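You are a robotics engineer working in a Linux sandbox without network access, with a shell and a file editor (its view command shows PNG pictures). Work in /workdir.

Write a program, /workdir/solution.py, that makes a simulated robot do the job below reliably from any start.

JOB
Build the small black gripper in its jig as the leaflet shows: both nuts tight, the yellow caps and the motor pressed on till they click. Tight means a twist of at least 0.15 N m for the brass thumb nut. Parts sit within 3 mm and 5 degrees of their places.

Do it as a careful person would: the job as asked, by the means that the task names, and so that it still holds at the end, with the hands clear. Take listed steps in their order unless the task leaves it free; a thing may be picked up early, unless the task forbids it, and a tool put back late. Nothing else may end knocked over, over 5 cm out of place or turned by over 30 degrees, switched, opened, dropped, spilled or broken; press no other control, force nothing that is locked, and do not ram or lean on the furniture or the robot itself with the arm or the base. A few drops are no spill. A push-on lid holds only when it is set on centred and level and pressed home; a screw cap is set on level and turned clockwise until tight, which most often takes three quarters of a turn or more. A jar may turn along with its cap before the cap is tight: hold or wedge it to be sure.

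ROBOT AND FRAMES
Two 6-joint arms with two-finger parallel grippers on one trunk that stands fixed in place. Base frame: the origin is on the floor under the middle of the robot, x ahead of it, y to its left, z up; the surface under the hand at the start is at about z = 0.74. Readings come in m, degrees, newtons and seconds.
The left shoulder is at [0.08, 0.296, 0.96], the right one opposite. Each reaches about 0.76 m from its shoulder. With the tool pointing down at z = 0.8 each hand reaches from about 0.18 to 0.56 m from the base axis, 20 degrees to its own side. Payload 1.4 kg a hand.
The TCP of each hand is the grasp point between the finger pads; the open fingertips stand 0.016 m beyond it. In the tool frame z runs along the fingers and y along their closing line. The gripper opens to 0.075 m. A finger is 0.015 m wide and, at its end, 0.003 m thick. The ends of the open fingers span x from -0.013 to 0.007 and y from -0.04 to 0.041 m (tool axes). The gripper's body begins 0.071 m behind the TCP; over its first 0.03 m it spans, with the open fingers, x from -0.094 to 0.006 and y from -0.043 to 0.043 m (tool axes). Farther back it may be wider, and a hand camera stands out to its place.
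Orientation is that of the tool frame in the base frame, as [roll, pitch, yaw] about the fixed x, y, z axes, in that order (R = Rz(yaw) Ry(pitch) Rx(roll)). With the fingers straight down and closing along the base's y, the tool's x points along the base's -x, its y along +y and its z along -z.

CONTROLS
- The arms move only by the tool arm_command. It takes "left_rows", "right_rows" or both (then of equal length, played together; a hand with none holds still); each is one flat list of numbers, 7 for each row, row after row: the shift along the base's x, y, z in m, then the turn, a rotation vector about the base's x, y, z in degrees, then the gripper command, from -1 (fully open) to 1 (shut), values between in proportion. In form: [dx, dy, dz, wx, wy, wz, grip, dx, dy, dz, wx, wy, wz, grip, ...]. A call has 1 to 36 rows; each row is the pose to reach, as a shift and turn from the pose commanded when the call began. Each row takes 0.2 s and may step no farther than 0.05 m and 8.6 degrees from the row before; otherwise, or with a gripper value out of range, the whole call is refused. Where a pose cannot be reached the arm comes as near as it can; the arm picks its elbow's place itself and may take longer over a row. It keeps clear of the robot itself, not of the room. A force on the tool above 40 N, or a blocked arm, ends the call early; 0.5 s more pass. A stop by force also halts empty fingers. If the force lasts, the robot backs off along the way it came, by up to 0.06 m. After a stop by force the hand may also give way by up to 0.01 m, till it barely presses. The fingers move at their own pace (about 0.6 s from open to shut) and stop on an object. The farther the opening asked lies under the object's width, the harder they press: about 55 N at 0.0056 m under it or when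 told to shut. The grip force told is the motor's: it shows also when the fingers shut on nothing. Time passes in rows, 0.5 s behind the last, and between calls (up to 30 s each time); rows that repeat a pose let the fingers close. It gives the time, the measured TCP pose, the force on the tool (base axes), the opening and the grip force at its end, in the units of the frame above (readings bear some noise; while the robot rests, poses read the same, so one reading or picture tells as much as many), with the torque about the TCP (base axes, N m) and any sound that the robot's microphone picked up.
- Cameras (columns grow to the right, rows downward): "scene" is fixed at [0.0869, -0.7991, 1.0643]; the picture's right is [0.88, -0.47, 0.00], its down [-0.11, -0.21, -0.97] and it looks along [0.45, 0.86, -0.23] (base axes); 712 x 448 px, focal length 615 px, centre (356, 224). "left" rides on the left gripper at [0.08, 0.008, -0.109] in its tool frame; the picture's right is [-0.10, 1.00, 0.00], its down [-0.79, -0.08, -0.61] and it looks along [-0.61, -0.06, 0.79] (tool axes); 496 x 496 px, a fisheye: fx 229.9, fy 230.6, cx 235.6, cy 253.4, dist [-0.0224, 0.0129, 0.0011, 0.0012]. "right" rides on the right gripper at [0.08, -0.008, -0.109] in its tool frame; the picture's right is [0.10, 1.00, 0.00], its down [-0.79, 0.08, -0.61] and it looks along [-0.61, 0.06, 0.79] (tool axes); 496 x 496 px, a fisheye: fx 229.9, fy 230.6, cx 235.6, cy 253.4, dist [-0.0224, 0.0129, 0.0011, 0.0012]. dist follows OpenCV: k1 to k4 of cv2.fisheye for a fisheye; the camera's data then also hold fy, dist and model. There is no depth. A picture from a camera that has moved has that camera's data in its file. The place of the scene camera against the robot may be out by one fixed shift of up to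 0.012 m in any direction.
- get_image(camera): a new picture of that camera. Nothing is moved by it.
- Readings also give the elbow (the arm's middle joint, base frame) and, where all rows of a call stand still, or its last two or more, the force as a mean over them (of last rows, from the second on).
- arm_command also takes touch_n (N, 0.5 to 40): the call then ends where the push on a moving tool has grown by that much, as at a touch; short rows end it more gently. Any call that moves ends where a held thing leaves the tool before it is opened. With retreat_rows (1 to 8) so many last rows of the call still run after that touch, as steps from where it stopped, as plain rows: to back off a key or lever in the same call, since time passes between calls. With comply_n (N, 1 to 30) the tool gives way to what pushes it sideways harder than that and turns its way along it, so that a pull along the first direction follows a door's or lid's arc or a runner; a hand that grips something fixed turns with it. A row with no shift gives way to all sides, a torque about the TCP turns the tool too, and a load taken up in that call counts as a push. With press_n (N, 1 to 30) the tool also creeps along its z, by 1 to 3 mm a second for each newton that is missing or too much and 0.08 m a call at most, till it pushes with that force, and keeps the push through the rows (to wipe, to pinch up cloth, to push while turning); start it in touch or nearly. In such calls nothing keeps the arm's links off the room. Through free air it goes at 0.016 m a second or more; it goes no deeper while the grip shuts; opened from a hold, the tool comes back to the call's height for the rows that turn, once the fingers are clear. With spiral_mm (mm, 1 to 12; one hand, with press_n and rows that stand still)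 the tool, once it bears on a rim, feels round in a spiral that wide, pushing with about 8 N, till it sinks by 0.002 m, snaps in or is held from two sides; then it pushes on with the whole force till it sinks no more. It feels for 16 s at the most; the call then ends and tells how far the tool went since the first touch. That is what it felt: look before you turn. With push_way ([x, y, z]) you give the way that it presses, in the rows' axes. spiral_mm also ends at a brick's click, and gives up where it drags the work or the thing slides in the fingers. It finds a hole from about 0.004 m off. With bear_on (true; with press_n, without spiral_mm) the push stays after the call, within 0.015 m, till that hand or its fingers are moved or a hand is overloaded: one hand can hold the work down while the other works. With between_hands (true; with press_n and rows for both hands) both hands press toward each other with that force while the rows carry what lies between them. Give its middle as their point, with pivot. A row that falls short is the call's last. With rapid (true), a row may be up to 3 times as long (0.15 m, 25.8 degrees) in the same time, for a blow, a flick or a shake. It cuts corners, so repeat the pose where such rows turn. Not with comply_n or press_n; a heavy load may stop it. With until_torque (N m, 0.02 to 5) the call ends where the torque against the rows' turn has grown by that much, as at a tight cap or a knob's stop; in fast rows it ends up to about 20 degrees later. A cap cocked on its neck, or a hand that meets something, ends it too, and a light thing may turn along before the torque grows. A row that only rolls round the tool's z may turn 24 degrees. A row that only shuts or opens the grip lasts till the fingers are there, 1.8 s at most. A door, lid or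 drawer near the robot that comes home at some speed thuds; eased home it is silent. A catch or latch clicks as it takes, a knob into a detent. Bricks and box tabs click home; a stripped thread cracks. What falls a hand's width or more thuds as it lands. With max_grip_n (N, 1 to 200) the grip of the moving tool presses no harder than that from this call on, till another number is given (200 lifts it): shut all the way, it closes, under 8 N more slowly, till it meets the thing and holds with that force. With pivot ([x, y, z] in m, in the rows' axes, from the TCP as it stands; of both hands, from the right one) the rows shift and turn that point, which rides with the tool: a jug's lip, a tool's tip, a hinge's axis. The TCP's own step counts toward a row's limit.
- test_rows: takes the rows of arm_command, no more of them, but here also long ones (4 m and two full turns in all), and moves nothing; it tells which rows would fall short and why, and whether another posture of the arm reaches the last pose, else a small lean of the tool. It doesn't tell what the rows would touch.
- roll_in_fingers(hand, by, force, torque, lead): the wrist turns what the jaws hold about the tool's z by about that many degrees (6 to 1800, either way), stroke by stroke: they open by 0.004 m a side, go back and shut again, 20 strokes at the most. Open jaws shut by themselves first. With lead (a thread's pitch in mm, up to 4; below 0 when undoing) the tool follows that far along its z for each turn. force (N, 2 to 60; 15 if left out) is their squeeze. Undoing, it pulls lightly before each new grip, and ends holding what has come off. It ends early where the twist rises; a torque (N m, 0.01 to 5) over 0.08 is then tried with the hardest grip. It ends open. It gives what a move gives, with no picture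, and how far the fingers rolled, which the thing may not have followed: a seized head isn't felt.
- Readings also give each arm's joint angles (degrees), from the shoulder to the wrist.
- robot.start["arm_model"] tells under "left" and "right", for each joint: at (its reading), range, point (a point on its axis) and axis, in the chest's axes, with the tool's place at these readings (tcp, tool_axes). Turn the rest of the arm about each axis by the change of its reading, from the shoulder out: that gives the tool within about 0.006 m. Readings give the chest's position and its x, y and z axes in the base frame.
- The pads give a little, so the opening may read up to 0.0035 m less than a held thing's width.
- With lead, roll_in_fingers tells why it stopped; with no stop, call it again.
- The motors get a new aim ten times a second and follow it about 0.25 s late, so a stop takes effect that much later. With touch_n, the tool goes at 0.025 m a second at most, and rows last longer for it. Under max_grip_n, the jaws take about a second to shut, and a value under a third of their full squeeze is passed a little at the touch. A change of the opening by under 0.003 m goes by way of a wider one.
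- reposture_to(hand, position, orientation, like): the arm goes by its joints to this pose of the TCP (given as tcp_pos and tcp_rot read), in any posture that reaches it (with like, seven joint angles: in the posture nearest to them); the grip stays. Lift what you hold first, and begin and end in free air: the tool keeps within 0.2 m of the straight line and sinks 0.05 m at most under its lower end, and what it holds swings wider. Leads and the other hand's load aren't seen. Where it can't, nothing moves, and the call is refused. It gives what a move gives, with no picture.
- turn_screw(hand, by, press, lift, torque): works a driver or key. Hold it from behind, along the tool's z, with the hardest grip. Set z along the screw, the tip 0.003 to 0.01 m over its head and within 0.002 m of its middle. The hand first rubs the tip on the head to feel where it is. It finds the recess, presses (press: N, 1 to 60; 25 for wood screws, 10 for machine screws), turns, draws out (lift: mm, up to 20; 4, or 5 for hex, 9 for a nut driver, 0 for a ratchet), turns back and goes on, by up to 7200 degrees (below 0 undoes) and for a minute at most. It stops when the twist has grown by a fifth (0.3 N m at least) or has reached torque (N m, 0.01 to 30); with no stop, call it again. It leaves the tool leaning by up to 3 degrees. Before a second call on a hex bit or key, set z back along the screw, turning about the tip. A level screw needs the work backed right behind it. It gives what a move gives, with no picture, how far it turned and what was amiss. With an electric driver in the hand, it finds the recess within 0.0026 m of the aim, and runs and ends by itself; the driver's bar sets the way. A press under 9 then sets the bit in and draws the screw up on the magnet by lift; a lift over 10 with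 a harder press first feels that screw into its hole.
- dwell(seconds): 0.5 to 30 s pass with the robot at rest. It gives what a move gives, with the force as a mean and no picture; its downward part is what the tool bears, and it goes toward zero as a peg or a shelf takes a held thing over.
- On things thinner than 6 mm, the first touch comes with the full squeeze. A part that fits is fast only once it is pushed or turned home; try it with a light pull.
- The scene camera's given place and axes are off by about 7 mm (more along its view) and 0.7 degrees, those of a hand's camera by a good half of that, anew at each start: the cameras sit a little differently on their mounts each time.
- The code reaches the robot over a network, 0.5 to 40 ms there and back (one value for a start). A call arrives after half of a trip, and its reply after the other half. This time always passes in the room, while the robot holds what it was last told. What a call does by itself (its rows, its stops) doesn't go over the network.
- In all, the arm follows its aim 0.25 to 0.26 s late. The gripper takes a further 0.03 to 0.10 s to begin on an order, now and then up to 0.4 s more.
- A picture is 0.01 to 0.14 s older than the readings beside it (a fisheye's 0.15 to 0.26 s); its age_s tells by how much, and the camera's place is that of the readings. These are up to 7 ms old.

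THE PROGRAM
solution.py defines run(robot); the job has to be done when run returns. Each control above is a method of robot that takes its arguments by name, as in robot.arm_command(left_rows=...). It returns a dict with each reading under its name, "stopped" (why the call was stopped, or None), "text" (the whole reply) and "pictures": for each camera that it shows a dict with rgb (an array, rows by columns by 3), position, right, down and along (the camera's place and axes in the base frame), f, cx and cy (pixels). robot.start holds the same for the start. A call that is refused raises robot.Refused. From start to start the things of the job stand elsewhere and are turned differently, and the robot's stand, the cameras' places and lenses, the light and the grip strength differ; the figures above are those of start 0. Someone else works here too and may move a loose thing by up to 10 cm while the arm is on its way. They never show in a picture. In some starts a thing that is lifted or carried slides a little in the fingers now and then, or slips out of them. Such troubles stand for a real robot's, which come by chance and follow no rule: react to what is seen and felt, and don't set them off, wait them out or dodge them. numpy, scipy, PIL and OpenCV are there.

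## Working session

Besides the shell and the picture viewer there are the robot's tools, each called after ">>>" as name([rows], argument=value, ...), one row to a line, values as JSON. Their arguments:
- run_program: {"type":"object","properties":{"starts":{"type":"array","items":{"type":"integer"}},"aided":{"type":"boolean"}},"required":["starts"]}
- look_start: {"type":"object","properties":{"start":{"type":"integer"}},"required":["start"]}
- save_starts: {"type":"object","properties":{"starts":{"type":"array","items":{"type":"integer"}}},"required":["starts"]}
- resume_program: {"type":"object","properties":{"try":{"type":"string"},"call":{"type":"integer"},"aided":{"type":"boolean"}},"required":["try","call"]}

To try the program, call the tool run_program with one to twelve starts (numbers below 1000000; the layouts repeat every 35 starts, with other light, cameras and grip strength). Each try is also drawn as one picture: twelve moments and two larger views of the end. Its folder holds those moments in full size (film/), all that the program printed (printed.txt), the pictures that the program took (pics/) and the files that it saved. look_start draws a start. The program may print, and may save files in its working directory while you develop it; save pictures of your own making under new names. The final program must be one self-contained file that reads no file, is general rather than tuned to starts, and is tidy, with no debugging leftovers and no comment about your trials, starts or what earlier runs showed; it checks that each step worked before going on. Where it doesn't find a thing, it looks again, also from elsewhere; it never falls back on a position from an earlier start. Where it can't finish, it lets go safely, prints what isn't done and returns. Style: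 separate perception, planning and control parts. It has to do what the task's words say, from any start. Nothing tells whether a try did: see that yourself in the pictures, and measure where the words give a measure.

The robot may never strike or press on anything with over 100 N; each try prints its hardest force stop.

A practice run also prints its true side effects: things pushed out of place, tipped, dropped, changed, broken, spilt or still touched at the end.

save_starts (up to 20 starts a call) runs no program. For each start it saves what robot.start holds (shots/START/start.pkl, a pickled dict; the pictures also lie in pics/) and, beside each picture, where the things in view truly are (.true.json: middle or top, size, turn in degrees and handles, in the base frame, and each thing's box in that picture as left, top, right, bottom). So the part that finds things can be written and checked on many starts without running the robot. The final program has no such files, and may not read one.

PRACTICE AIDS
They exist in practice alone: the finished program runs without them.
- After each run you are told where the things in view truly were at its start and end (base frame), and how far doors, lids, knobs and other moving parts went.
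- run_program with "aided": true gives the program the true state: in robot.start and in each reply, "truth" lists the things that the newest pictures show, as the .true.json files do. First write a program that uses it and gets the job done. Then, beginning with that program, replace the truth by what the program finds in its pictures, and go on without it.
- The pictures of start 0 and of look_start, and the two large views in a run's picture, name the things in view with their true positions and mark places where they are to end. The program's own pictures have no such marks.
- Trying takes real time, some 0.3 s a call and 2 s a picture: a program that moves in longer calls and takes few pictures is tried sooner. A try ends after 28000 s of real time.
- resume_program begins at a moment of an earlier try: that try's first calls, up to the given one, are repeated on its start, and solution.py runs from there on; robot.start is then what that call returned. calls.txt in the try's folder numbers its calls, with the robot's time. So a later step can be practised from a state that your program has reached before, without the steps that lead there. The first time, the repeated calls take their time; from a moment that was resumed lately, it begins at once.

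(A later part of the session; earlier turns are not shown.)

```bash
cd /workdir; cat src/a_geometry.py src/b_shape.py src/c_things.py
```

```text
"""Builds the link gripper in its jig, step by step as the leaflet shows.

The file has five parts: geometry, models of the things, perception, planning and control.
Poses are 4 x 4 matrices in metres. The things' drawings are in millimetres, in the jig's
axes: x to the right, y towards the gripper's finger tips, z up.
"""
import collections
import functools
import itertools

import cv2
import numpy as np
from scipy import ndimage
from scipy.spatial import ConvexHull, cKDTree
from scipy.spatial.transform import Rotation

# ======================================================================================
# Geometry
# ======================================================================================

MM = 0.001
DEG = np.pi / 180
UP = np.array([0.0, 0.0, 1.0])
HANDS = ("left", "right")
OTHER = {"left": "right", "right": "left"}
OUTWARD = {"left": 1.0, "right": -1.0}


def rot_x(angle):
    c, s = np.cos(angle), np.sin(angle)
    return np.array([[1, 0, 0], [0, c, -s], [0, s, c]])


def rot_y(angle):
    c, s = np.cos(angle), np.sin(angle)
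    return np.array([[c, 0, s], [0, 1, 0], [-s, 0, c]])


def rot_z(angle):
    c, s = np.cos(angle), np.sin(angle)
    return np.array([[c, -s, 0], [s, c, 0], [0, 0, 1]])


def rot_of(vector):
    return cv2.Rodrigues(np.asarray(vector, float))[0]


def vector_of(rotation):
    return Rotation.from_matrix(rotation).as_rotvec()


def pose(position=(0, 0, 0), rotation=None):
    matrix = np.eye(4)
    matrix[:3, 3] = position
    if rotation is not None:
        matrix[:3, :3] = rotation
    return matrix


def flat_pose(x, y, z, yaw=0.0):
    return pose((x, y, z), rot_z(yaw))


def inverse(matrix):
    return pose(-matrix[:3, :3].T @ matrix[:3, 3], matrix[:3, :3].T)


def apply(matrix, points):
    return np.asarray(points) @ matrix[:3, :3].T + matrix[:3, 3]


def nudged(matrix, step):
    """The pose shifted by step[:3] and turned about its own origin by step[3:], in outer axes."""
    return pose(matrix[:3, 3] + step[:3], rot_of(step[3:]) @ matrix[:3, :3])


def difference(to, since):
    """The step for which nudged(since, step) equals to."""
    return np.r_[to[:3, 3] - since[:3, 3], vector_of(to[:3, :3] @ since[:3, :3].T)]


def raised(matrix, height):
    return pose(matrix[:3, 3] + height * UP, matrix[:3, :3])


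def yaw_of(matrix):
    return np.arctan2(matrix[1, 0] - matrix[0, 1], matrix[0, 0] + matrix[1, 1])


def tilt_of(matrix):
    return np.arccos(np.clip(matrix[2, 2], -1, 1))


def wrapped(angle, period=2 * np.pi):
    return (angle + period / 2) % period - period / 2


def length(vectors):
    return np.linalg.norm(vectors, axis=-1)


def unit(vectors):
    return vectors / (length(vectors)[..., None] + 1e-12)


# ======================================================================================
# Models of the things
# ======================================================================================


def arc(centre, radius, start, end, step=15):
    angles = np.linspace(start, end, max(2, round(abs(end - start) / step) + 1)) * DEG
    return np.asarray(centre) + radius * np.c_[np.cos(angles), np.sin(angles)]


def circle(centre, diameter):
    return arc(centre, diameter / 2, 0, 350, 10)


def rounded(corners, radii):
    """A polygon whose corners are rounded off with the given radii."""
    corners, points = np.asarray(corners, float), []
    for i, radius in enumerate(np.broadcast_to(radii, len(corners))):
        before = unit(corners[i] - corners[i - 1])
        after = unit(corners[(i + 1) % len(corners)] - corners[i])
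        turn = np.arctan2(before[0] * after[1] - before[1] * after[0], before @ after)
        inward = np.sign(turn) * np.array([-before[1], before[0]])
        centre = corners[i] + radius * (inward - before * abs(np.tan(turn / 2)))
        start = np.arctan2(-inward[1], -inward[0]) / DEG
        points += list(arc(centre, radius, start, start + turn / DEG)) if radius else [corners[i]]
    return np.array(points)


def box(x0, y0, x1, y1, radius=0):
    return rounded([(x0, y0), (x1, y0), (x1, y1), (x0, y1)], radius)


def mirrored(outline):
    return (np.asarray(outline) * (-1, 1))[::-1]


def teeth(count, root, tip, foot_width, tip_width, phase):
    """The outline of a spur gear, with one tooth at the angle phase (degrees)."""
    flank = np.array([(root, -foot_width / 2, 0), (tip, -tip_width / 2, 0),
                      (tip, tip_width / 2, 0), (root, foot_width / 2, 0)])
    return np.vstack([flank @ rot_z((phase + 360 * i / count) * DEG).T for i in range(count)])[:, :2]


class Solid:
    """An upright prism: a counter-clockwise outline with holes, between two heights (mm)."""

    def __init__(self, material, bottom, top, outline, holes=(), spacing=1.2):
        self.material, self.bottom, self.top, self.spacing = material, bottom, top, spacing
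        self.outline, self.holes = np.asarray(outline, float), list(holes)

    def mirror(self):
        return Solid(self.material, self.bottom, self.top, mirrored(self.outline),
                     [mirrored(hole) for hole in self.holes], self.spacing)

    def loops(self):
        return [self.outline] + [hole[::-1] for hole in self.holes]


class Edges:
    """Sample points on a thing's edges: place, direction, outward side and material."""

    def __init__(self, points, tangents, outward, materials):
        self.points, self.tangents, self.outward, self.materials = points, tangents, outward, materials

    def __len__(self):
        return len(self.points)

    def __getitem__(self, chosen):
        return Edges(self.points[chosen], self.tangents[chosen], self.outward[chosen], self.materials[chosen])


class Shape:
    """A rigid thing made of solids. It tells which edges a camera sees and what it hides."""

    CELL = 0.25 * MM

    def __init__(self, solids):
        self.solids = solids
        corners = np.vstack([solid.outline for solid in solids])
        self.low = np.r_[corners.min(0) - 1, min(solid.bottom for solid in solids)] * MM
        self.high = np.r_[corners.max(0) + 1, max(solid.top for solid in solids)] * MM
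        self.middle = (self.low + self.high) / 2
        self.radius = length(corners * MM - self.middle[:2]).max()
        self._sample_edges()
        self._draw_heights()
        self.roof, self.sole = self._top_points(3), self._top_points(10) * (1, 1, 0)

    def _sample_edges(self):
        """Each sample has the normals of the two faces that meet in it."""
        rows = []
        for solid in self.solids:
            if solid.material is None:
                continue
            material = MATERIALS.index(solid.material)
            for loop in solid.loops():
                sides = np.roll(loop, -1, 0) - loop
                ends = np.cumsum(length(sides))
                along = np.c_[unit(sides), np.zeros(len(loop))]
                normals = np.cross(along, UP)
                count = round(ends[-1] / solid.spacing)
                for distance in (np.arange(count) + 0.5) * ends[-1] / count:
                    i = np.searchsorted(ends, distance)
                    x, y = loop[i] + sides[i] - (ends[i] - distance) * along[i, :2]
                    rows.append((x, y, solid.top, *along[i], *normals[i], *UP, material))
                    rows.append((x, y, solid.bottom, *along[i], *normals[i], *-UP, material))
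                for i in np.flatnonzero(np.cross(np.roll(along, 1, 0), along)[:, 2] > 0):
                    for z in np.arange(solid.bottom + 1, solid.top - 0.9, solid.spacing):
                        rows.append((*loop[i], z, *UP, *normals[i - 1], *normals[i], material))
        rows = np.array(rows)
        self.points, self.tangents = rows[:, :3] * MM, rows[:, 3:6]
        self.faces, self.materials = (rows[:, 6:9], rows[:, 9:12]), rows[:, 12].astype(int)

    def _draw_heights(self):
        size = np.ceil((self.high - self.low)[:2] / self.CELL).astype(int) + 1
        self.heights = np.full(size, self.low[2] - MM, np.float32)
        for solid in sorted(self.solids, key=lambda solid: solid.top):
            mask = np.zeros(size, np.uint8)
            loops = [(loop * MM - self.low[:2])[:, ::-1] / self.CELL for loop in solid.loops()]
            cv2.fillPoly(mask, [np.round(loop).astype(np.int32) for loop in loops], 1)
            self.heights[cv2.erode(mask, np.ones((3, 3))) > 0] = solid.top * MM

    def _top_points(self, stride):
        heights = self.heights[::stride, ::stride]
        covered = heights > self.low[2]
        return np.c_[self.low[:2] + np.argwhere(covered) * stride * self.CELL, heights[covered]]

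    def height_at(self, points):
        cells = np.round((points[..., :2] - self.low[:2]) / self.CELL).astype(int)
        cells = np.clip(cells, 0, np.array(self.heights.shape) - 1)
        return self.heights[cells[..., 0], cells[..., 1]]

    def edges_from(self, eye):
        """The outlines, and the creases round the top faces, that are turned to the eye."""
        first, second = (np.sum((eye - self.points) * face, 1) > 0 for face in self.faces)
        crease = first & second & (self.faces[1][:, 2] > 0.5)
        outward = np.where(crease[:, None], self.faces[0] - UP, self.faces[0] + self.faces[1])
        materials = np.where(crease, CREASE_OF[self.materials], self.materials)
        edges = Edges(self.points, self.tangents, outward, materials)
        edges = edges[((first != second) | crease) & (materials >= 0)]
        return edges[~self.hides(edges.points + 0.3 * MM * unit(self._lift(edges)), eye)]

    @staticmethod
    def _lift(edges):
        return np.c_[edges.outward[:, :2], np.abs(edges.outward[:, 2])]

    def hides(self, points, eye):
        """Which of the points (in this thing's frame) are hidden behind it from the eye."""
        rays = eye - points + 1e-9
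        bounds = np.sort([(self.low - points) / rays, (self.high - points) / rays], axis=0)
        enter = np.maximum(bounds[0].max(1), 0.6 * MM / length(rays))
        leave = np.minimum(bounds[1].min(1), 1.0)
        hidden = leave > enter
        if hidden.any():
            span = (leave - enter)[hidden]
            steps = np.linspace(0, 1, int(np.clip((span * length(rays[hidden])).max() / MM, 2, 70)))
            way = points[hidden, None] + (enter[hidden, None] + span[:, None] * steps)[..., None] * rays[hidden, None]
            hidden[hidden] = (self.height_at(way) - 0.2 * MM > way[..., 2]).any(1)
        return hidden


class Hulls:
    """Convex bodies that stand in a camera's way."""

    def __init__(self, corner_sets, margin):
        self.planes = [np.unique(ConvexHull(corners).equations.round(6), axis=0) for corners in corner_sets]
        self.margin = margin

    def hides(self, points, eye):
        hidden = np.zeros(len(points), bool)
        for planes in self.planes:
            start = points @ planes[:, :3].T + planes[:, 3] - self.margin
            rate = (eye - points) @ planes[:, :3].T + 1e-12
            enter = np.where(rate < 0, -start / rate, 0).max(1)
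            leave = np.where(rate > 0, -start / rate, 1).min(1)
            hidden |= np.maximum(enter, 0) < np.minimum(leave, 1)
        return hidden


# For each material, the mix of red, green and blue that falls on leaving it. Bare metal
# mirrors its surroundings, so any change of colour counts there.
EDGE_COLOURS = {
    "black": (-0.45, -0.35, -0.2), "green": (-1.2, 0.6, 0.0), "plate": (-0.95, 0.0, 1.0),
    "red": (0.6, -0.9, 0.0), "blue": (-0.6, 0.0, 0.5), "yellow": (0.2, 0.45, -0.95),
    "white": (0.0, 0.3, 0.7), "crease": (0.5, 0.5, 0.5), "metal": (0.0, 0.0, 0.0),
}
MATERIALS = list(EDGE_COLOURS)
METAL = MATERIALS.index("metal")
CREASES = {"plate": "crease", "red": "crease", "blue": "crease", "white": "white", "yellow": "metal", "metal": "metal"}
CREASE_OF = np.array([MATERIALS.index(CREASES[name]) if name in CREASES else -1 for name in MATERIALS])

def pin(centre, diameter, bottom, top, material="metal"):
    return Solid(material, bottom, top, circle(centre, diameter), spacing=0.8)


def both_sides(solids):
    return solids + [solid.mirror() for solid in solids]


TABLE = 0.74
JIG_PLATE = 10 * MM
LEAFLET_LEAN = 30 * DEG
PEDESTAL_FRONT, PEDESTAL_SIDE, PEDESTAL_HEIGHT = 0.165, 0.46, 0.16
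LINK_ANGLE = 40
LINK_ARM = 42 * np.array([np.cos(LINK_ANGLE * DEG), np.sin(LINK_ANGLE * DEG)])
GEAR_PIN, IDLER_PIN = np.array([16.3, 0.0]), np.array([8.0, 24.0])
STUD, PINION_PIN, SENSOR_SEAT = np.array([46.0, -28.2]), np.array([-16.3, -26.4]), np.array([18.0, -29.0])
FINGER_TAB = np.array([-26.7, 68.0])
THREAD = 6 * MM
PLATE_OUTLINE = rounded([(-55, -41), (55, -41), (55, 13), (17, 13), (17, 33), (-17, 33), (-17, 13), (-55, 13)],
                        [6.5, 6.5, 6.5, 0, 6.5, 6.5, 0, 6.5])


def jig_solids():
    def slot(centre, start, end):
        bend = arc(centre, 7.4, LINK_ANGLE + 90, LINK_ANGLE - 90, 20)
        run_out = [point + LINK_ARM * (at - point[axis]) / LINK_ARM[axis]
                   for point, (axis, at) in ((bend[0], start), (bend[-1], end))]
        return np.vstack([run_out[0], bend, run_out[1]])

    rest = np.vstack([slot(GEAR_PIN + LINK_ARM, (0, 29), (1, 19.3)), (64, 19.3), (64, 66.2), (29, 66.2),
                      slot(IDLER_PIN + LINK_ARM, (0, 29), (0, 29))])
    return [Solid("plate", -JIG_PLATE / MM, 0, box(-84.2, -79.3, 84.2, 115), spacing=3)] + both_sides([
        Solid("green", 0, 4.9, [(42, -47.8), (62, -47.8), (62, -33.9), (55.8, -33.9), (55.8, -41.5), (42, -41.5)]),
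        Solid("green", 0, 4.9, [(42, 14), (55.8, 14), (55.8, 4.3), (62, 4.3), (62, 20.2), (42, 20.2)]),
        Solid("green", 0, 15.4, box(15.2, 88.3, 26.8, 103.9)),
        Solid(None, 0, 8, box(29, 19.3, 64, 66.2)),
        Solid("green", 8, 10, rest)])


def body_solids():
    return [Solid("black", 0, 8, PLATE_OUTLINE), Solid("black", 0, 16, box(-14.5, -60, 14.5, -41)),
            pin(PINION_PIN, 5.5, 8, 14.5), pin(SENSOR_SEAT - (6, 0), 4, 8, 14), pin(SENSOR_SEAT + (6, 0), 4, 8, 14),
            *both_sides([pin(GEAR_PIN, 6, 8, 20.5), pin(IDLER_PIN, 6, 8, 20.5),
                         pin(STUD, 11.6, 8, 16.5), pin(STUD, 5.4, 16.5, 34)])]


def idler_solids():
    outline = np.vstack([arc((0, 0), 6.5, 90, 270), arc((42, 0), 6.5, -90, 90)])
    return [Solid("metal", 0, 7, outline, [circle((0, 0), 6.7)]), pin((42, 0), 6, 7, 23)]


def gear_link_solids():
    gear = teeth(16, 13.5, 17.5, 3.0, 1.4, 17.0)
    gear = gear[(gear[:, 0] < 0) | (abs(gear[:, 1]) > 7)]
    outline = np.vstack([gear, (12, -6.5), arc((42, 0), 6.5, -90, 90), (12, 6.5)])
    return [Solid("metal", 0, 7, outline, [circle((0, 0), 6.7)]), pin((42, 0), 6, 7, 23)]


def finger_solids():
    spine = np.array([(0, 0), IDLER_PIN - GEAR_PIN, (FINGER_TAB[0], 51.7), (FINGER_TAB[0], 75.5)])
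    ways = unit(np.diff(spine, axis=0))
    angles, normals = np.arctan2(ways[:, 1], ways[:, 0]) / DEG, ways[:, ::-1] * (1, -1)
    widths = np.array([7.4, 7.0, 7.0])
    mitres = np.array([np.linalg.solve(normals[i:i + 2], widths[i:i + 2]) for i in (0, 1)])
    outline = np.vstack([arc(spine[0], widths[0], angles[0] + 90, angles[0] + 270), spine[1:3] + mitres,
                         arc(spine[3], widths[2], angles[2] - 90, angles[2] + 90), (spine[1:3] - mitres)[::-1]])
    return [Solid("black", 0, 7, outline, [circle(hole, 6.7) for hole in spine[:2]]),
            Solid("black", 7, 25, box(*(FINGER_TAB - (3, 11)), *(FINGER_TAB + (3, 11))))]


def cover_solids():
    holes = [circle(at * (side, 1), size) for side in (-1, 1) for at, size in ((GEAR_PIN, 7.5), (IDLER_PIN, 7.5), (STUD, 6.3))]
    return [Solid("black", 0, 6, PLATE_OUTLINE, holes + [circle(PINION_PIN, 17)])]


class Kind:
    """A kind of thing: its shape, its colour at the height shown_at, and the turn that maps it on itself."""

    def __init__(self, name, solids, tone=None, period=360, shown_at=5):
        self.name, self.shape, self.tone = name, Shape(solids), tone
        self.period, self.shown_at = period * DEG, shown_at * MM


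class Thing:
    """One thing of a kind, at a pose."""

    def __init__(self, kind, place, score=1.0):
        self.kind, self.place, self.score = kind, place, score

    @property
    def middle(self):
        return apply(self.place, self.kind.shape.middle)

    def overlaps(self, other):
        """Whether the two claim the same patch of the table."""
        small, large = sorted((self, other), key=lambda thing: thing.kind.shape.radius)
        if length(self.middle[:2] - other.middle[:2]) > large.kind.shape.radius + small.kind.shape.radius:
            return False
        heights = large.kind.shape.height_at(apply(inverse(large.place) @ small.place, small.kind.shape.sole))
        return np.mean(heights > large.kind.shape.low[2]) > 0.25


JIG = Kind("jig", jig_solids())
BODY = Kind("body", body_solids(), "black")
BRASS_LINK = Kind("brass gear link", gear_link_solids(), "brass")
STEEL_LINK = Kind("steel gear link", gear_link_solids(), "steel")
IDLER = Kind("idler link", idler_solids(), "steel")
SENSOR = Kind("sensor", [Solid("blue", 0, 8, box(-12, -7, 12, 7, 2), [circle((x, 0), 4.8) for x in (-6, 6)], 0.8)], "blue", 180)
PINION = Kind("pinion", [Solid("white", 0, 7, teeth(10, 7.7, 11.5, 3.0, 1.4, 0), spacing=0.8),
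                         pin((0, 0), 8, 7, 21.5, "white")], "white", 36)
LEFT_FINGER = Kind("left finger", [solid.mirror() for solid in finger_solids()], "black")
RIGHT_FINGER = Kind("right finger", finger_solids(), "black")
CAP = Kind("cap", [pin((0, 0), 13.6, 0.2, 12.5, "yellow")], "yellow", 0)
PAD = Kind("pad", [Solid("red", 0, 16, box(-7.5, -15, 7.5, 15, 2.2), [box(-3.5, -11.4, 3.5, 11.4)])], "red", 180)
COVER = Kind("cover", cover_solids(), "black")
NUT = Kind("nut", [Solid("metal", 0, 16, circle((0, 0), 24), [circle((0, 0), 7)])], "brass", 0)
MOTOR = Kind("motor", [pin((0, 0), 16, 0, 5.2, None), pin((0, 0), 26.2, 5.2, 43.5), pin((0, 0), 23.3, 43.5, 49.3, "black")],
             "black", 0, shown_at=47)

# A robot finger in the tool's axes, with y counted from its pad: the outline that the hand's
# camera sees, and cross-sections as (z, x of its back, y of its inner face, y of its outer face).
FINGER_OUTLINE = np.array([(6.3, 23.3, -49.8), (6.3, 15.9, -31.8), (6.3, 7.6, -12.0), (6.3, 3.1, 13.2), (5.9, 2.6, 16.0),
                           (6.0, 0.1, 14.9), (-4.3, -0.2, 14.0), (-20.7, 0.3, -2.4), (-44.3, 2.2, -27.0)]) * MM
FINGER_SECTIONS = np.array([(16, -4, 0, 2.8), (-12, -28, 0.8, 7.6), (-48, -80, 3, 23), (-60, -93, 3.6, 24)]) * MM
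FINGER_FRONT = 6.3 * MM
FULL_OPENING = 75 * MM


class OpenFingers:
    """The outline of the fully opened fingers, for locating the hand in its own camera."""

    def __init__(self):
        rows = []
        outwards = [(0, 1, 0)] * 4 + [(0, 0, 1)] + [(0, -1, 0)] * 3
        for side in ((1, 1, 1), (1, -1, 1)):
            for start, end, outward in zip(FINGER_OUTLINE, FINGER_OUTLINE[1:], outwards):
                count = max(2, round(length(end - start) / (1.5 * MM)))
                for share in (np.arange(count) + 0.5) / count:
                    point = start + share * (end - start) + (0, FULL_OPENING / 2, 0)
                    rows.append(np.array([point, unit(end - start), outward]) * side)
        self.edges = Edges(*np.swapaxes(rows, 0, 1), np.full(len(rows), MATERIALS.index("black")))

    def edges_from(self, _eye):
        return self.edges


@functools.lru_cache(maxsize=None)
def hand_hulls(opening_mm, margin=1.5 * MM):
    """The fingers and the gripper's body, as things that block a view."""
    corner_sets = [list(itertools.product((-0.095, 0.01), (-0.063, 0.063), (-0.09, -0.05))),
                   list(itertools.product((-0.078, -0.01), (-0.034, 0.034), (-0.25, -0.09)))]
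    for side in (-1, 1):
        sections = [[(x, side * (opening_mm * MM / 2 + y), z) for x in (back, FINGER_FRONT) for y in faces]
                    for z, back, *faces in FINGER_SECTIONS]
        corner_sets += [lower + upper for lower, upper in zip(sections, sections[1:])]
    return Hulls(corner_sets, margin)
```

```bash
cd /workdir; cat src/c_arm.py src/d_vision.py src/g_bench.py src/h_terrain.py
```

```text
SHOULDER_OUT, UPPER_ARM, WRIST = 0.02, 0.264, 0.074
FOREARM, FLANGE = np.array([-0.06, 0, 0.245]), np.array([0.044, 0, 0.1663])
JOINT_STIFFNESS = np.array([80, 80, 80, 10, 10, 10])
JOINT_RANGES = np.array([(-140, 140), (-85, 115), (20, 170), (-86, 86), (-86, 86), (-116, 116)]) * DEG


def tool_rotation(heading, tilt, roll=0.0):
    """The fingers point down, leaning by tilt towards the heading; the camera trails behind."""
    return rot_z(heading) @ rot_x(roll) @ rot_y(np.pi - tilt)


class Arm:
    """The kinematics of one arm, with the errors of its joints and of its camera's mount.

    The errors are: six joint offsets, six for the mount, the sag of three joints under the
    arm's weight, the lean of its stand, and the play of the joints.
    """

    ERROR_SPREAD = np.r_[np.array([0.8, 0.8, 0.8, 3, 3, 3]) * DEG, 4.5 * MM, 3 * MM, 4.5 * MM, [0.4 * DEG] * 3,
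                         [0.8 * DEG] * 3, 0.3 * DEG, 1.0 * DEG, np.array([0.12] + [0.05] * 5) * DEG]

    def __init__(self, hand, chest):
        side = OUTWARD[hand]
        self.hand, self.base = hand, np.asarray(chest) + (0.0603, 0.3 * side, 0)
        self.drawn_mount = pose((0.0802, 0.008 * side, -0.1095),
                                rot_z(5.58 * DEG * side) @ rot_y(-37.76 * DEG) @ rot_z(np.pi / 2))
        self.errors = np.zeros(len(self.ERROR_SPREAD))

    def forward(self, joints):
        """The tool's pose for an arm without errors, which is how the robot reckons."""
        turn, position = rot_z(joints[0]), self.base
        for link, angle in zip(((SHOULDER_OUT, 0, 0), (0, 0, UPPER_ARM), FOREARM), joints[1:4]):
            position, turn = position + turn @ link, turn @ rot_y(angle)
        position, turn = position + turn[:, 2] * WRIST, turn @ rot_x(joints[4]) @ rot_z(joints[5])
        return pose(position + turn @ FLANGE, turn)

    def backward(self, poses):
        """The inverse of forward, for any number of poses; not a number where out of reach."""
        wrist = poses[..., :3, 3] - poses[..., :3, :3] @ FLANGE - self.base
        swing = np.arctan2(wrist[..., 1], wrist[..., 0])
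        cos, sin = np.cos(swing)[..., None], np.sin(swing)[..., None]
        ahead, aside = cos * poses[..., 0, :3] + sin * poses[..., 1, :3], cos * poses[..., 1, :3] - sin * poses[..., 0, :3]
        pitch = np.arctan2(ahead[..., 2], poses[..., 2, 2]) % (2 * np.pi)
        out = length(wrist[..., :2]) - SHOULDER_OUT - WRIST * np.sin(pitch)
        up = wrist[..., 2] - WRIST * np.cos(pitch)
        forearm = length(FOREARM)
        fold = (out ** 2 + up ** 2 - UPPER_ARM ** 2 - forearm ** 2) / (2 * UPPER_ARM * forearm)
        bend = np.arccos(np.where(abs(fold) <= 1, fold, np.nan))
        shoulder = np.arctan2(out, up) - np.arctan2(forearm * np.sin(bend), UPPER_ARM + forearm * np.cos(bend))
        elbow = bend - np.arctan2(FOREARM[0], FOREARM[2])
        return np.stack([swing, shoulder, elbow, pitch - shoulder - elbow, np.arcsin(np.clip(-aside[..., 2], -1, 1)),
                         np.arctan2(aside[..., 0], aside[..., 1])], -1)

    def deviation(self, joints, errors):
        """How far the links stand off what the motors read."""
        levers = np.sin(np.cumsum(joints[..., 1:4], -1) - (0, 0.24, 0)) * (0.75, 0.48, 0.17)
        loads = np.cumsum(levers[..., ::-1], -1)[..., ::-1] * (1, 2, 6)
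        deviation = np.zeros(joints.shape) + errors[:6]
        deviation[..., 1:4] += errors[12:15] * (loads - (0.9, 1.0, 0.3))
        return deviation

    def tool(self, joints, trend=0.0, errors=None):
        """The tool's true pose; trend is the way that each joint last turned."""
        errors = self.errors if errors is None else errors
        return self.lean(errors) @ self.forward(joints + self.deviation(joints, errors) - trend * errors[17:])

    def lean(self, errors):
        return pose(self.base, rot_x(errors[15]) @ rot_y(errors[16])) @ pose(-self.base)

    def mount(self, errors=None):
        return nudged(self.drawn_mount, (self.errors if errors is None else errors)[6:12])

    def joints_for(self, poses):
        """The motor angles that bring the tool truly to the poses."""
        joints = self.backward(inverse(self.lean(self.errors)) @ poses)
        return joints - self.deviation(joints - self.errors[:6], self.errors)

    def leeway(self, poses):
        """How far the tightest joint stays from its end at the poses; negative if out of reach."""
        joints = self.joints_for(poses)
        return np.nan_to_num(np.minimum(joints - JOINT_RANGES[:, 0], JOINT_RANGES[:, 1] - joints).min(-1), nan=-1.0)

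    def strain(self, joints, point, forces):
        """How far beyond their angles the soft joints have to aim to push with the forces at the point."""
        riding = apply(inverse(self.tool(joints)), point)
        levers = np.array([apply(self.tool(joints + step), riding) - point for step in np.eye(6) * 1e-4]) * 1e4
        return np.asarray(forces) @ levers.T / JOINT_STIFFNESS

    def bearing(self, point):
        return np.arctan2(point[1] - self.base[1], point[0] - self.base[0])

    def station(self, bearing, reach, height, tilt):
        """A pose that faces away from the shoulder, at a height above the table."""
        x, y, _ = self.base + rot_z(bearing) @ (reach, 0, 0)
        return pose((x, y, TABLE + height), tool_rotation(bearing, tilt))


# ======================================================================================
# Perception: fitting the models to the pictures
# ======================================================================================


def sample(image, pixels):
    """The image's values at sub-pixel places, given as an array of shape (rows, columns, 2)."""
    return cv2.remap(image, pixels.astype(np.float32), None, cv2.INTER_LINEAR)


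class View:
    """One picture of a hand's camera, with the fisheye's model and the state of the arm."""

    FIELD = 246.0
    USEFUL_ROWS = 400

    def __init__(self, picture, arm, joints, trend, opening):
        self.rgb = np.asarray(picture["rgb"])
        self.focal = np.array([picture["f"], picture["fy"]])
        self.centre = np.array([picture["cx"], picture["cy"]])
        self.distortion = np.r_[np.asarray(picture["dist"])[::-1], 1.0]
        self.gain = 140.0 / max(np.percentile(self.rgb[20:230:2, 100:380:2, 1], 75), 70)
        self.arm, self.joints, self.trend, self.opening = arm, joints, trend, opening
        self.camera = self.reckoned_camera()

    def reckoned_camera(self, errors=None):
        return self.arm.tool(self.joints, self.trend, errors) @ self.arm.mount(errors)

    def own_hand(self, margin=1.5 * MM):
        """The hand that carries the camera, as a blocker."""
        return hand_hulls(round(self.opening / MM), margin), inverse(self.arm.mount())

    def pixels_of(self, points):
        return self.project(apply(inverse(self.camera), points))

    def free_pixels(self):
        """A mask of the pixels that show the room rather than the hand or the lens's rim."""
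        grid = np.dstack(np.meshgrid(*[np.arange(1.5, len(self.rgb), 4)] * 2))
        hand, mount = hand_hulls(round(self.opening / MM), 4 * MM), self.arm.mount()
        hidden = hand.hides(apply(mount, self.rays(grid.reshape(-1, 2))), mount[:3, 3]).reshape(grid.shape[:2])
        return cv2.resize((self.shows(grid) & ~hidden).astype(np.uint8), self.rgb.shape[:2])

    def project(self, points):
        """Pixels of points that are given in the camera's frame."""
        off_axis = length(points[..., :2]) + 1e-12
        angle = np.arctan2(off_axis, points[..., 2])
        scale = angle * np.polyval(self.distortion, angle ** 2) / off_axis
        return self.centre + self.focal * scale[..., None] * points[..., :2]

    def rays(self, pixels):
        plane = (np.asarray(pixels, float) - self.centre) / self.focal
        angle = bent = length(plane)
        for _ in range(4):
            angle = bent / np.polyval(self.distortion, angle ** 2)
        return np.concatenate([unit(plane) * np.sin(angle)[..., None], np.cos(angle)[..., None]], -1)

    def shows(self, pixels):
        inside = (pixels > 4).all(-1) & (pixels < (self.rgb.shape[1] - 5, self.USEFUL_ROWS - 5)).all(-1)
        return inside & (length(pixels - self.centre) < self.FIELD)

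    def edge_strength(self, pixels, normals, materials, blur):
        """How well the picture at pixels (edges x trials x 2) looks like each edge."""
        across, down = gradients(self, blur)
        normals = normals.astype(np.float32)[:, None]
        fall = -(sample(across, pixels) * normals[..., :1] + sample(down, pixels) * normals[..., 1:])
        colours = np.array(list(EDGE_COLOURS.values()), np.float32)[materials]
        strength = np.einsum("nkc,nc->nk", fall, colours)
        metal = materials == METAL
        if metal.any():
            red, green, blue = np.moveaxis(fall[metal], -1, 0)
            strength[metal] = np.hypot(0.5 * red + 0.5 * green, 2.0 * blue - 1.4 * red)
        return np.maximum(strength, 0)


@functools.lru_cache(maxsize=7)
def gradients(view, blur):
    smooth = cv2.GaussianBlur(view.rgb[:view.USEFUL_ROWS].astype(np.float32), (0, 0), blur)
    scale = view.gain * np.hypot(blur, 0.9) / 8
    return [cv2.Sobel(smooth, -1, *order, scale=scale) for order in ((1, 0), (0, 1))]


class Sighting:
    """The edges of one thing in one view. pose_of(x) is the thing's pose in the camera's frame."""

    def __init__(self, view, shape, pose_of, blockers=(), unknowns=slice(None)):
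        self.view, self.shape, self.pose_of = view, shape, pose_of
        self.blockers, self.unknowns = blockers, unknowns
        self.support, self.count = 0.0, 0

    def choose_edges(self, x):
        """Keeps the edges that are in sight; blockers are (thing, pose in the camera's frame)."""
        seen = self.pose_of(x)
        edges = self.shape.edges_from(inverse(seen)[:3, 3])
        edges = edges[self.view.shows(self.view.project(apply(seen, edges.points)))]
        for blocker, place in self.blockers:
            into = inverse(place)
            edges = edges[~blocker.hides(apply(into @ seen, edges.points), into[:3, 3])]
        self.edges, self.count = edges, len(edges)
        self.pixels = self.project(x)
        along = self.view.project(apply(seen, edges.points + MM * edges.tangents)) - self.pixels
        outward = self.view.project(apply(seen, edges.points + MM * edges.outward)) - self.pixels
        normals = unit(along[:, ::-1] * (1, -1))
        self.normals = normals * np.where(np.sum(normals * outward, 1) < 0, -1, 1)[:, None]
        self.share = np.clip(length(along) / 2, 0.05, 1.0)

    def project(self, x):
        return self.view.project(apply(self.pose_of(x), self.edges.points))

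    def slopes(self, x, scales):
        """How far each edge point moves in the picture for one unit of each unknown."""
        slopes = np.zeros(self.pixels.shape + (len(x),))
        slopes[..., self.unknowns] = np.stack([self.project(x + 1e-3 * step) - self.pixels
                                               for step in np.diag(scales)[self.unknowns]], -1) * 1e3
        return slopes

    def find_candidates(self, reach):
        """The three strongest edges of the picture along each edge point's normal."""
        offsets = np.arange(-reach, reach + 0.1, 0.5)
        places = self.pixels[:, None] + offsets[:, None] * self.normals[:, None]
        profile = self.view.edge_strength(places, self.normals, self.edges.materials, 0.6)
        before, at, after = profile[:, :-4], profile[:, 2:-2], profile[:, 4:]
        peaks = np.where((at >= profile[:, 1:-3]) & (at > profile[:, 3:-1]), at, 0)
        exact = offsets[2:-2] + np.clip(0.5 * (after - before) / np.maximum(2 * at - before - after, 1e-3), -0.6, 0.6)
        best = np.argsort(-peaks, 1)[:, :3]
        self.found = np.take_along_axis(exact, best, 1)
        self.quality = clearness(np.take_along_axis(peaks, best, 1))

    def pull(self, moved, width):
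        """For edge points moved so far: the way left to the picture's edge, and its weight."""
        gaps = self.found - moved[:, None]
        liking = self.quality * np.exp(-0.5 * (gaps / width) ** 2)
        total = liking.sum(1) + 1e-9
        self.support = np.average(liking.max(1), weights=self.share)
        weights = self.share * self.quality[np.arange(len(gaps)), liking.argmax(1)]
        return (liking * gaps).sum(1) / total, weights * total / (total + 0.15)


def clearness(strength):
    return strength ** 2 / (strength ** 2 + 5.0 ** 2)


def mean_support(sightings):
    return np.average([sighting.support for sighting in sightings], weights=[sighting.count + 1e-6 for sighting in sightings])


def align(sightings, spread, start=None, reaches=(6, 3)):
    """Finds the unknowns x for which the models' edges lie on the pictures' edges.

    spread tells how far from zero each unknown is expected. Returns x and the information
    matrix that the pictures give about it.
    """
    spread = np.asarray(spread, float)
    x = np.zeros(len(spread)) if start is None else np.array(start, float)
    information = np.zeros((len(x), len(x)))
    for reach in reaches:
        for sighting in sightings:
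            sighting.choose_edges(x)
        used = [sighting for sighting in sightings if sighting.count >= 6]
        slopes = [np.einsum("nck,nc->nk", sighting.slopes(x, spread), sighting.normals) for sighting in used]
        for sighting in used:
            sighting.find_candidates(reach + 1)
        step = np.zeros(len(x))
        for width in np.geomspace(reach / 2.5, max(0.7, reach / 6), 8):
            information, gradient = np.zeros_like(information), -(x / spread + step)
            for sighting, slope in zip(used, slopes):
                gaps, weights = sighting.pull(slope @ step, width)
                weighted = slope.T * weights / width ** 2
                information += weighted @ slope
                gradient += weighted @ gaps
            step += np.linalg.solve(information + np.eye(len(x)), gradient)
        x += step * spread
    return x, information / np.outer(spread, spread)


def sweep(sightings, start, steps, blur=1.2, most=130, penalties=0.0):
    """Tries all the given steps from start. Returns the best unknowns and their score."""
    scores, total = np.zeros(len(steps)), 1e-9
    for sighting in sightings:
        sighting.choose_edges(start)
        if sighting.count < 6:
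            continue
        some = np.random.default_rng(0).permutation(sighting.count)[:most]
        slopes = sighting.slopes(start, np.full(len(start), 0.01))[some] * 100
        places = sighting.pixels[some, None] + np.swapaxes(slopes @ steps.T, 1, 2)
        strength = sighting.view.edge_strength(places, sighting.normals[some], sighting.edges.materials[some], blur)
        scores += sighting.share[some] @ (strength / (strength + 8.0))
        total += sighting.share[some].sum()
    best = np.argmax(scores / total - penalties)
    return start + steps[best], scores[best] / total


def lattice(*axes):
    """All combinations of steps; each axis is (half range, pitch), or None to stay."""
    ranges = [[0.0] if axis is None else axis[1] * np.arange(-round(axis[0] / axis[1]), round(axis[0] / axis[1]) + 1)
              for axis in axes]
    return np.array(list(itertools.product(*ranges)))


# ======================================================================================
# Perception: the work in the jig, and the part in the hand
# ======================================================================================

UNITS = np.r_[[MM] * 3, [DEG] * 3]
CAMERA_SPREAD = np.array([1.5, 1.5, 1.5, 0.3, 0.3, 0.3]) * UNITS
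PLAY_IN_JIG = np.array([0.5, 0.5, 0.01, 0.01, 0.01, 0.8]) * UNITS


class Freedom:
    """How far a thing may be from where it is thought: six spreads about a pivot's axes."""

    def __init__(self, thing, spread, pivot=None):
        self.thing, self.spread = thing, np.asarray(spread)
        self.pivot = pose(thing.middle) if pivot is None else pivot
        self.from_pivot = inverse(self.pivot) @ thing.place

    def place(self, step):
        return self.pivot @ nudged(np.eye(4), step) @ self.from_pivot

    def trials(self):
        """Steps that cover the likely poses, on those axes that move the thing's edges noticeably."""
        pitches = MM / np.r_[1, 1, 1, [length(apply(self.from_pivot, self.thing.kind.shape.points)).max()] * 3]
        return lattice(*[(2.5 * spread, max(pitch, spread / 3)) if spread > 0.8 * pitch else None
                         for spread, pitch in zip(self.spread, pitches)])


def blockers_in(view, things):
    return [view.own_hand()] + [(thing.kind.shape, inverse(view.camera) @ thing.place) for thing in things]


def fit_thing(view, freedom, others=()):
    """The thing as the view shows it, scored by its edges. The others may hide some of it."""
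    into, trials = inverse(view.camera), freedom.trials()
    sighting = Sighting(view, freedom.thing.kind.shape, lambda x: into @ freedom.place(x), blockers_in(view, others))
    start, _ = sweep([sighting], np.zeros(6), trials, penalties=0.004 * length(trials / freedom.spread) ** 2)
    x, _ = align([sighting], freedom.spread, start, (4, 3))
    DEBUG(fit=(view, [sighting], x))
    return Thing(freedom.thing.kind, freedom.place(x), sighting.support)


def fit_work(view, jig, bases, others):
    """Corrects the view's camera against the jig. Returns the bases, fitted within their play."""
    freedoms = [Freedom(base, PLAY_IN_JIG) for base in bases]
    things, camera = {jig, *bases, *others}, view.camera

    def sighting(i, thing):
        def pose_of(x):
            return inverse(nudged(camera, x[:6])) @ (freedoms[i - 1].place(x[6 * i:6 * i + 6]) if i else jig.place)

        return Sighting(view, thing.kind.shape, pose_of, blockers_in(view, things - {thing}), np.unique(np.r_[:6, 6 * i:6 * i + 6]))

    sightings = [sighting(i, thing) for i, thing in enumerate([jig] + bases)]
    spread = np.concatenate([CAMERA_SPREAD] + [PLAY_IN_JIG] * len(bases))
    x, _ = align(sightings[:1], spread, None, (6,))
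    x, _ = align(sightings, spread, x, (4, 3))
    DEBUG(fit=(view, sightings, x))
    view.camera = nudged(camera, x[:6])
    return [Thing(base.kind, view.camera @ seen.pose_of(x), seen.support) for base, seen in zip(bases, sightings[1:])]


# ======================================================================================
# Planning: what stands in a hand's way
# ======================================================================================

FINGER_TIP = np.array([(FINGER_FRONT, 0, 16 * MM), (-4 * MM, 0, 16 * MM)])
PAD_POINT = np.array([1.5 * MM, 0, 12 * MM])


@functools.lru_cache(maxsize=None)
def hand_points(opening_mm):
    """Points on the fingers, and with some room to spare on the gripper's body and its camera."""
    points = []
    for z in np.array([16, 14, 12, 9, 6, 2, -2, -7, -12, -19, -27, -37, -48]) * MM:
        back, inner, outer = (np.interp(-z, -FINGER_SECTIONS[:, 0], FINGER_SECTIONS[:, i]) for i in (1, 2, 3))
        across = [side * (opening_mm * MM / 2 + y) for side in (-1, 1) for y in (inner, outer)]
        points += itertools.product(np.linspace(back, FINGER_FRONT, min(8, int(2 + (FINGER_FRONT - back) / (5 * MM)))), across, [z])
    points += itertools.product(np.linspace(-0.1, 0.014, 5), np.linspace(-0.068, 0.068, 9), [-0.05])
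    points += itertools.product((-0.1, 0.014), np.linspace(-0.068, 0.068, 9), [-0.072, -0.095])
    points += itertools.product((-0.085, -0.044, -0.003), (-0.04, 0, 0.04), np.linspace(-0.25, -0.12, 6))
    points += itertools.product((0.04, 0.062, 0.08, 0.098), (-0.026, 0, 0.026), (-0.125, -0.097))
    return np.array(points, np.float32)


class Terrain:
    """The heights of all that is on the table in millimetres, widened by several margins."""

    GRID = Grid((0.1, -0.8), (0.95, 0.8), MM)
    COARSE = Grid((0.102, -0.798), (0.95, 0.8), 5 * MM)
    MARGINS = (1, 3, 5)

    def __init__(self, surroundings, things):
        heights = np.clip(surroundings / MM, 0, 255).astype(np.uint8)
        self.heights = cv2.resize(heights, self.GRID.shape[::-1], interpolation=cv2.INTER_NEAREST)
        x, y = self.GRID.axes
        self.heights[np.ix_(x < PEDESTAL_FRONT, abs(y) < PEDESTAL_SIDE)] = PEDESTAL_HEIGHT / MM
        for thing in things:
            points = apply(thing.place, thing.kind.shape.roof)
            np.maximum.at(self.heights, self.GRID.cells(points), np.clip((points[:, 2] - TABLE) / MM, 1, 255).astype(np.uint8))
        self.layers = [cv2.dilate(self.heights, cv2.getStructuringElement(cv2.MORPH_ELLIPSE, (2 * margin + 1,) * 2))
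                       for margin in self.MARGINS]

    def clearance(self, tools, points):
        """For each pose of the tool, how many of the margins its points keep; 0 is a collision."""
        places = points @ np.float32(np.swapaxes(tools[:, :3, :3], 1, 2)) + np.float32(tools[:, None, :3, 3])
        cells, heights = self.GRID.cells(places), np.maximum((places[..., 2] - TABLE) / MM, 0) + 0.5
        return sum((layer[cells] <= heights).all(1).astype(int) for layer in self.layers)

    def room(self, table):
        """For each coarse cell, how far it is to the next thing or to the table's edge."""
        taken = cv2.dilate(self.heights, np.ones((5, 5)))[2::5, 2::5] > 0
        return ndimage.distance_transform_edt(table & ~taken) * self.COARSE.cell


def limb_points(arm, tool):
    """A rough cloud of points on the hand and the forearm."""
    swing, shoulder, elbow, wrist, *_ = arm.backward(tool)
    upper = arm.base + rot_z(swing) @ (SHOULDER_OUT + UPPER_ARM * np.sin(shoulder), 0, UPPER_ARM * np.cos(shoulder))
    lower = apply(tool, -FLANGE)
    middle = lower - rot_z(swing) @ rot_y(shoulder + elbow + wrist) @ (0, 0, WRIST)
    spine = np.vstack([np.linspace(upper, middle, 7), lower, apply(tool, (-0.044, 0, -0.13))])
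    return np.vstack([apply(tool, hand_points(70)[::3]), (spine[:, None] + 0.045 * np.r_[np.eye(3), -np.eye(3)]).reshape(-1, 3)])
```

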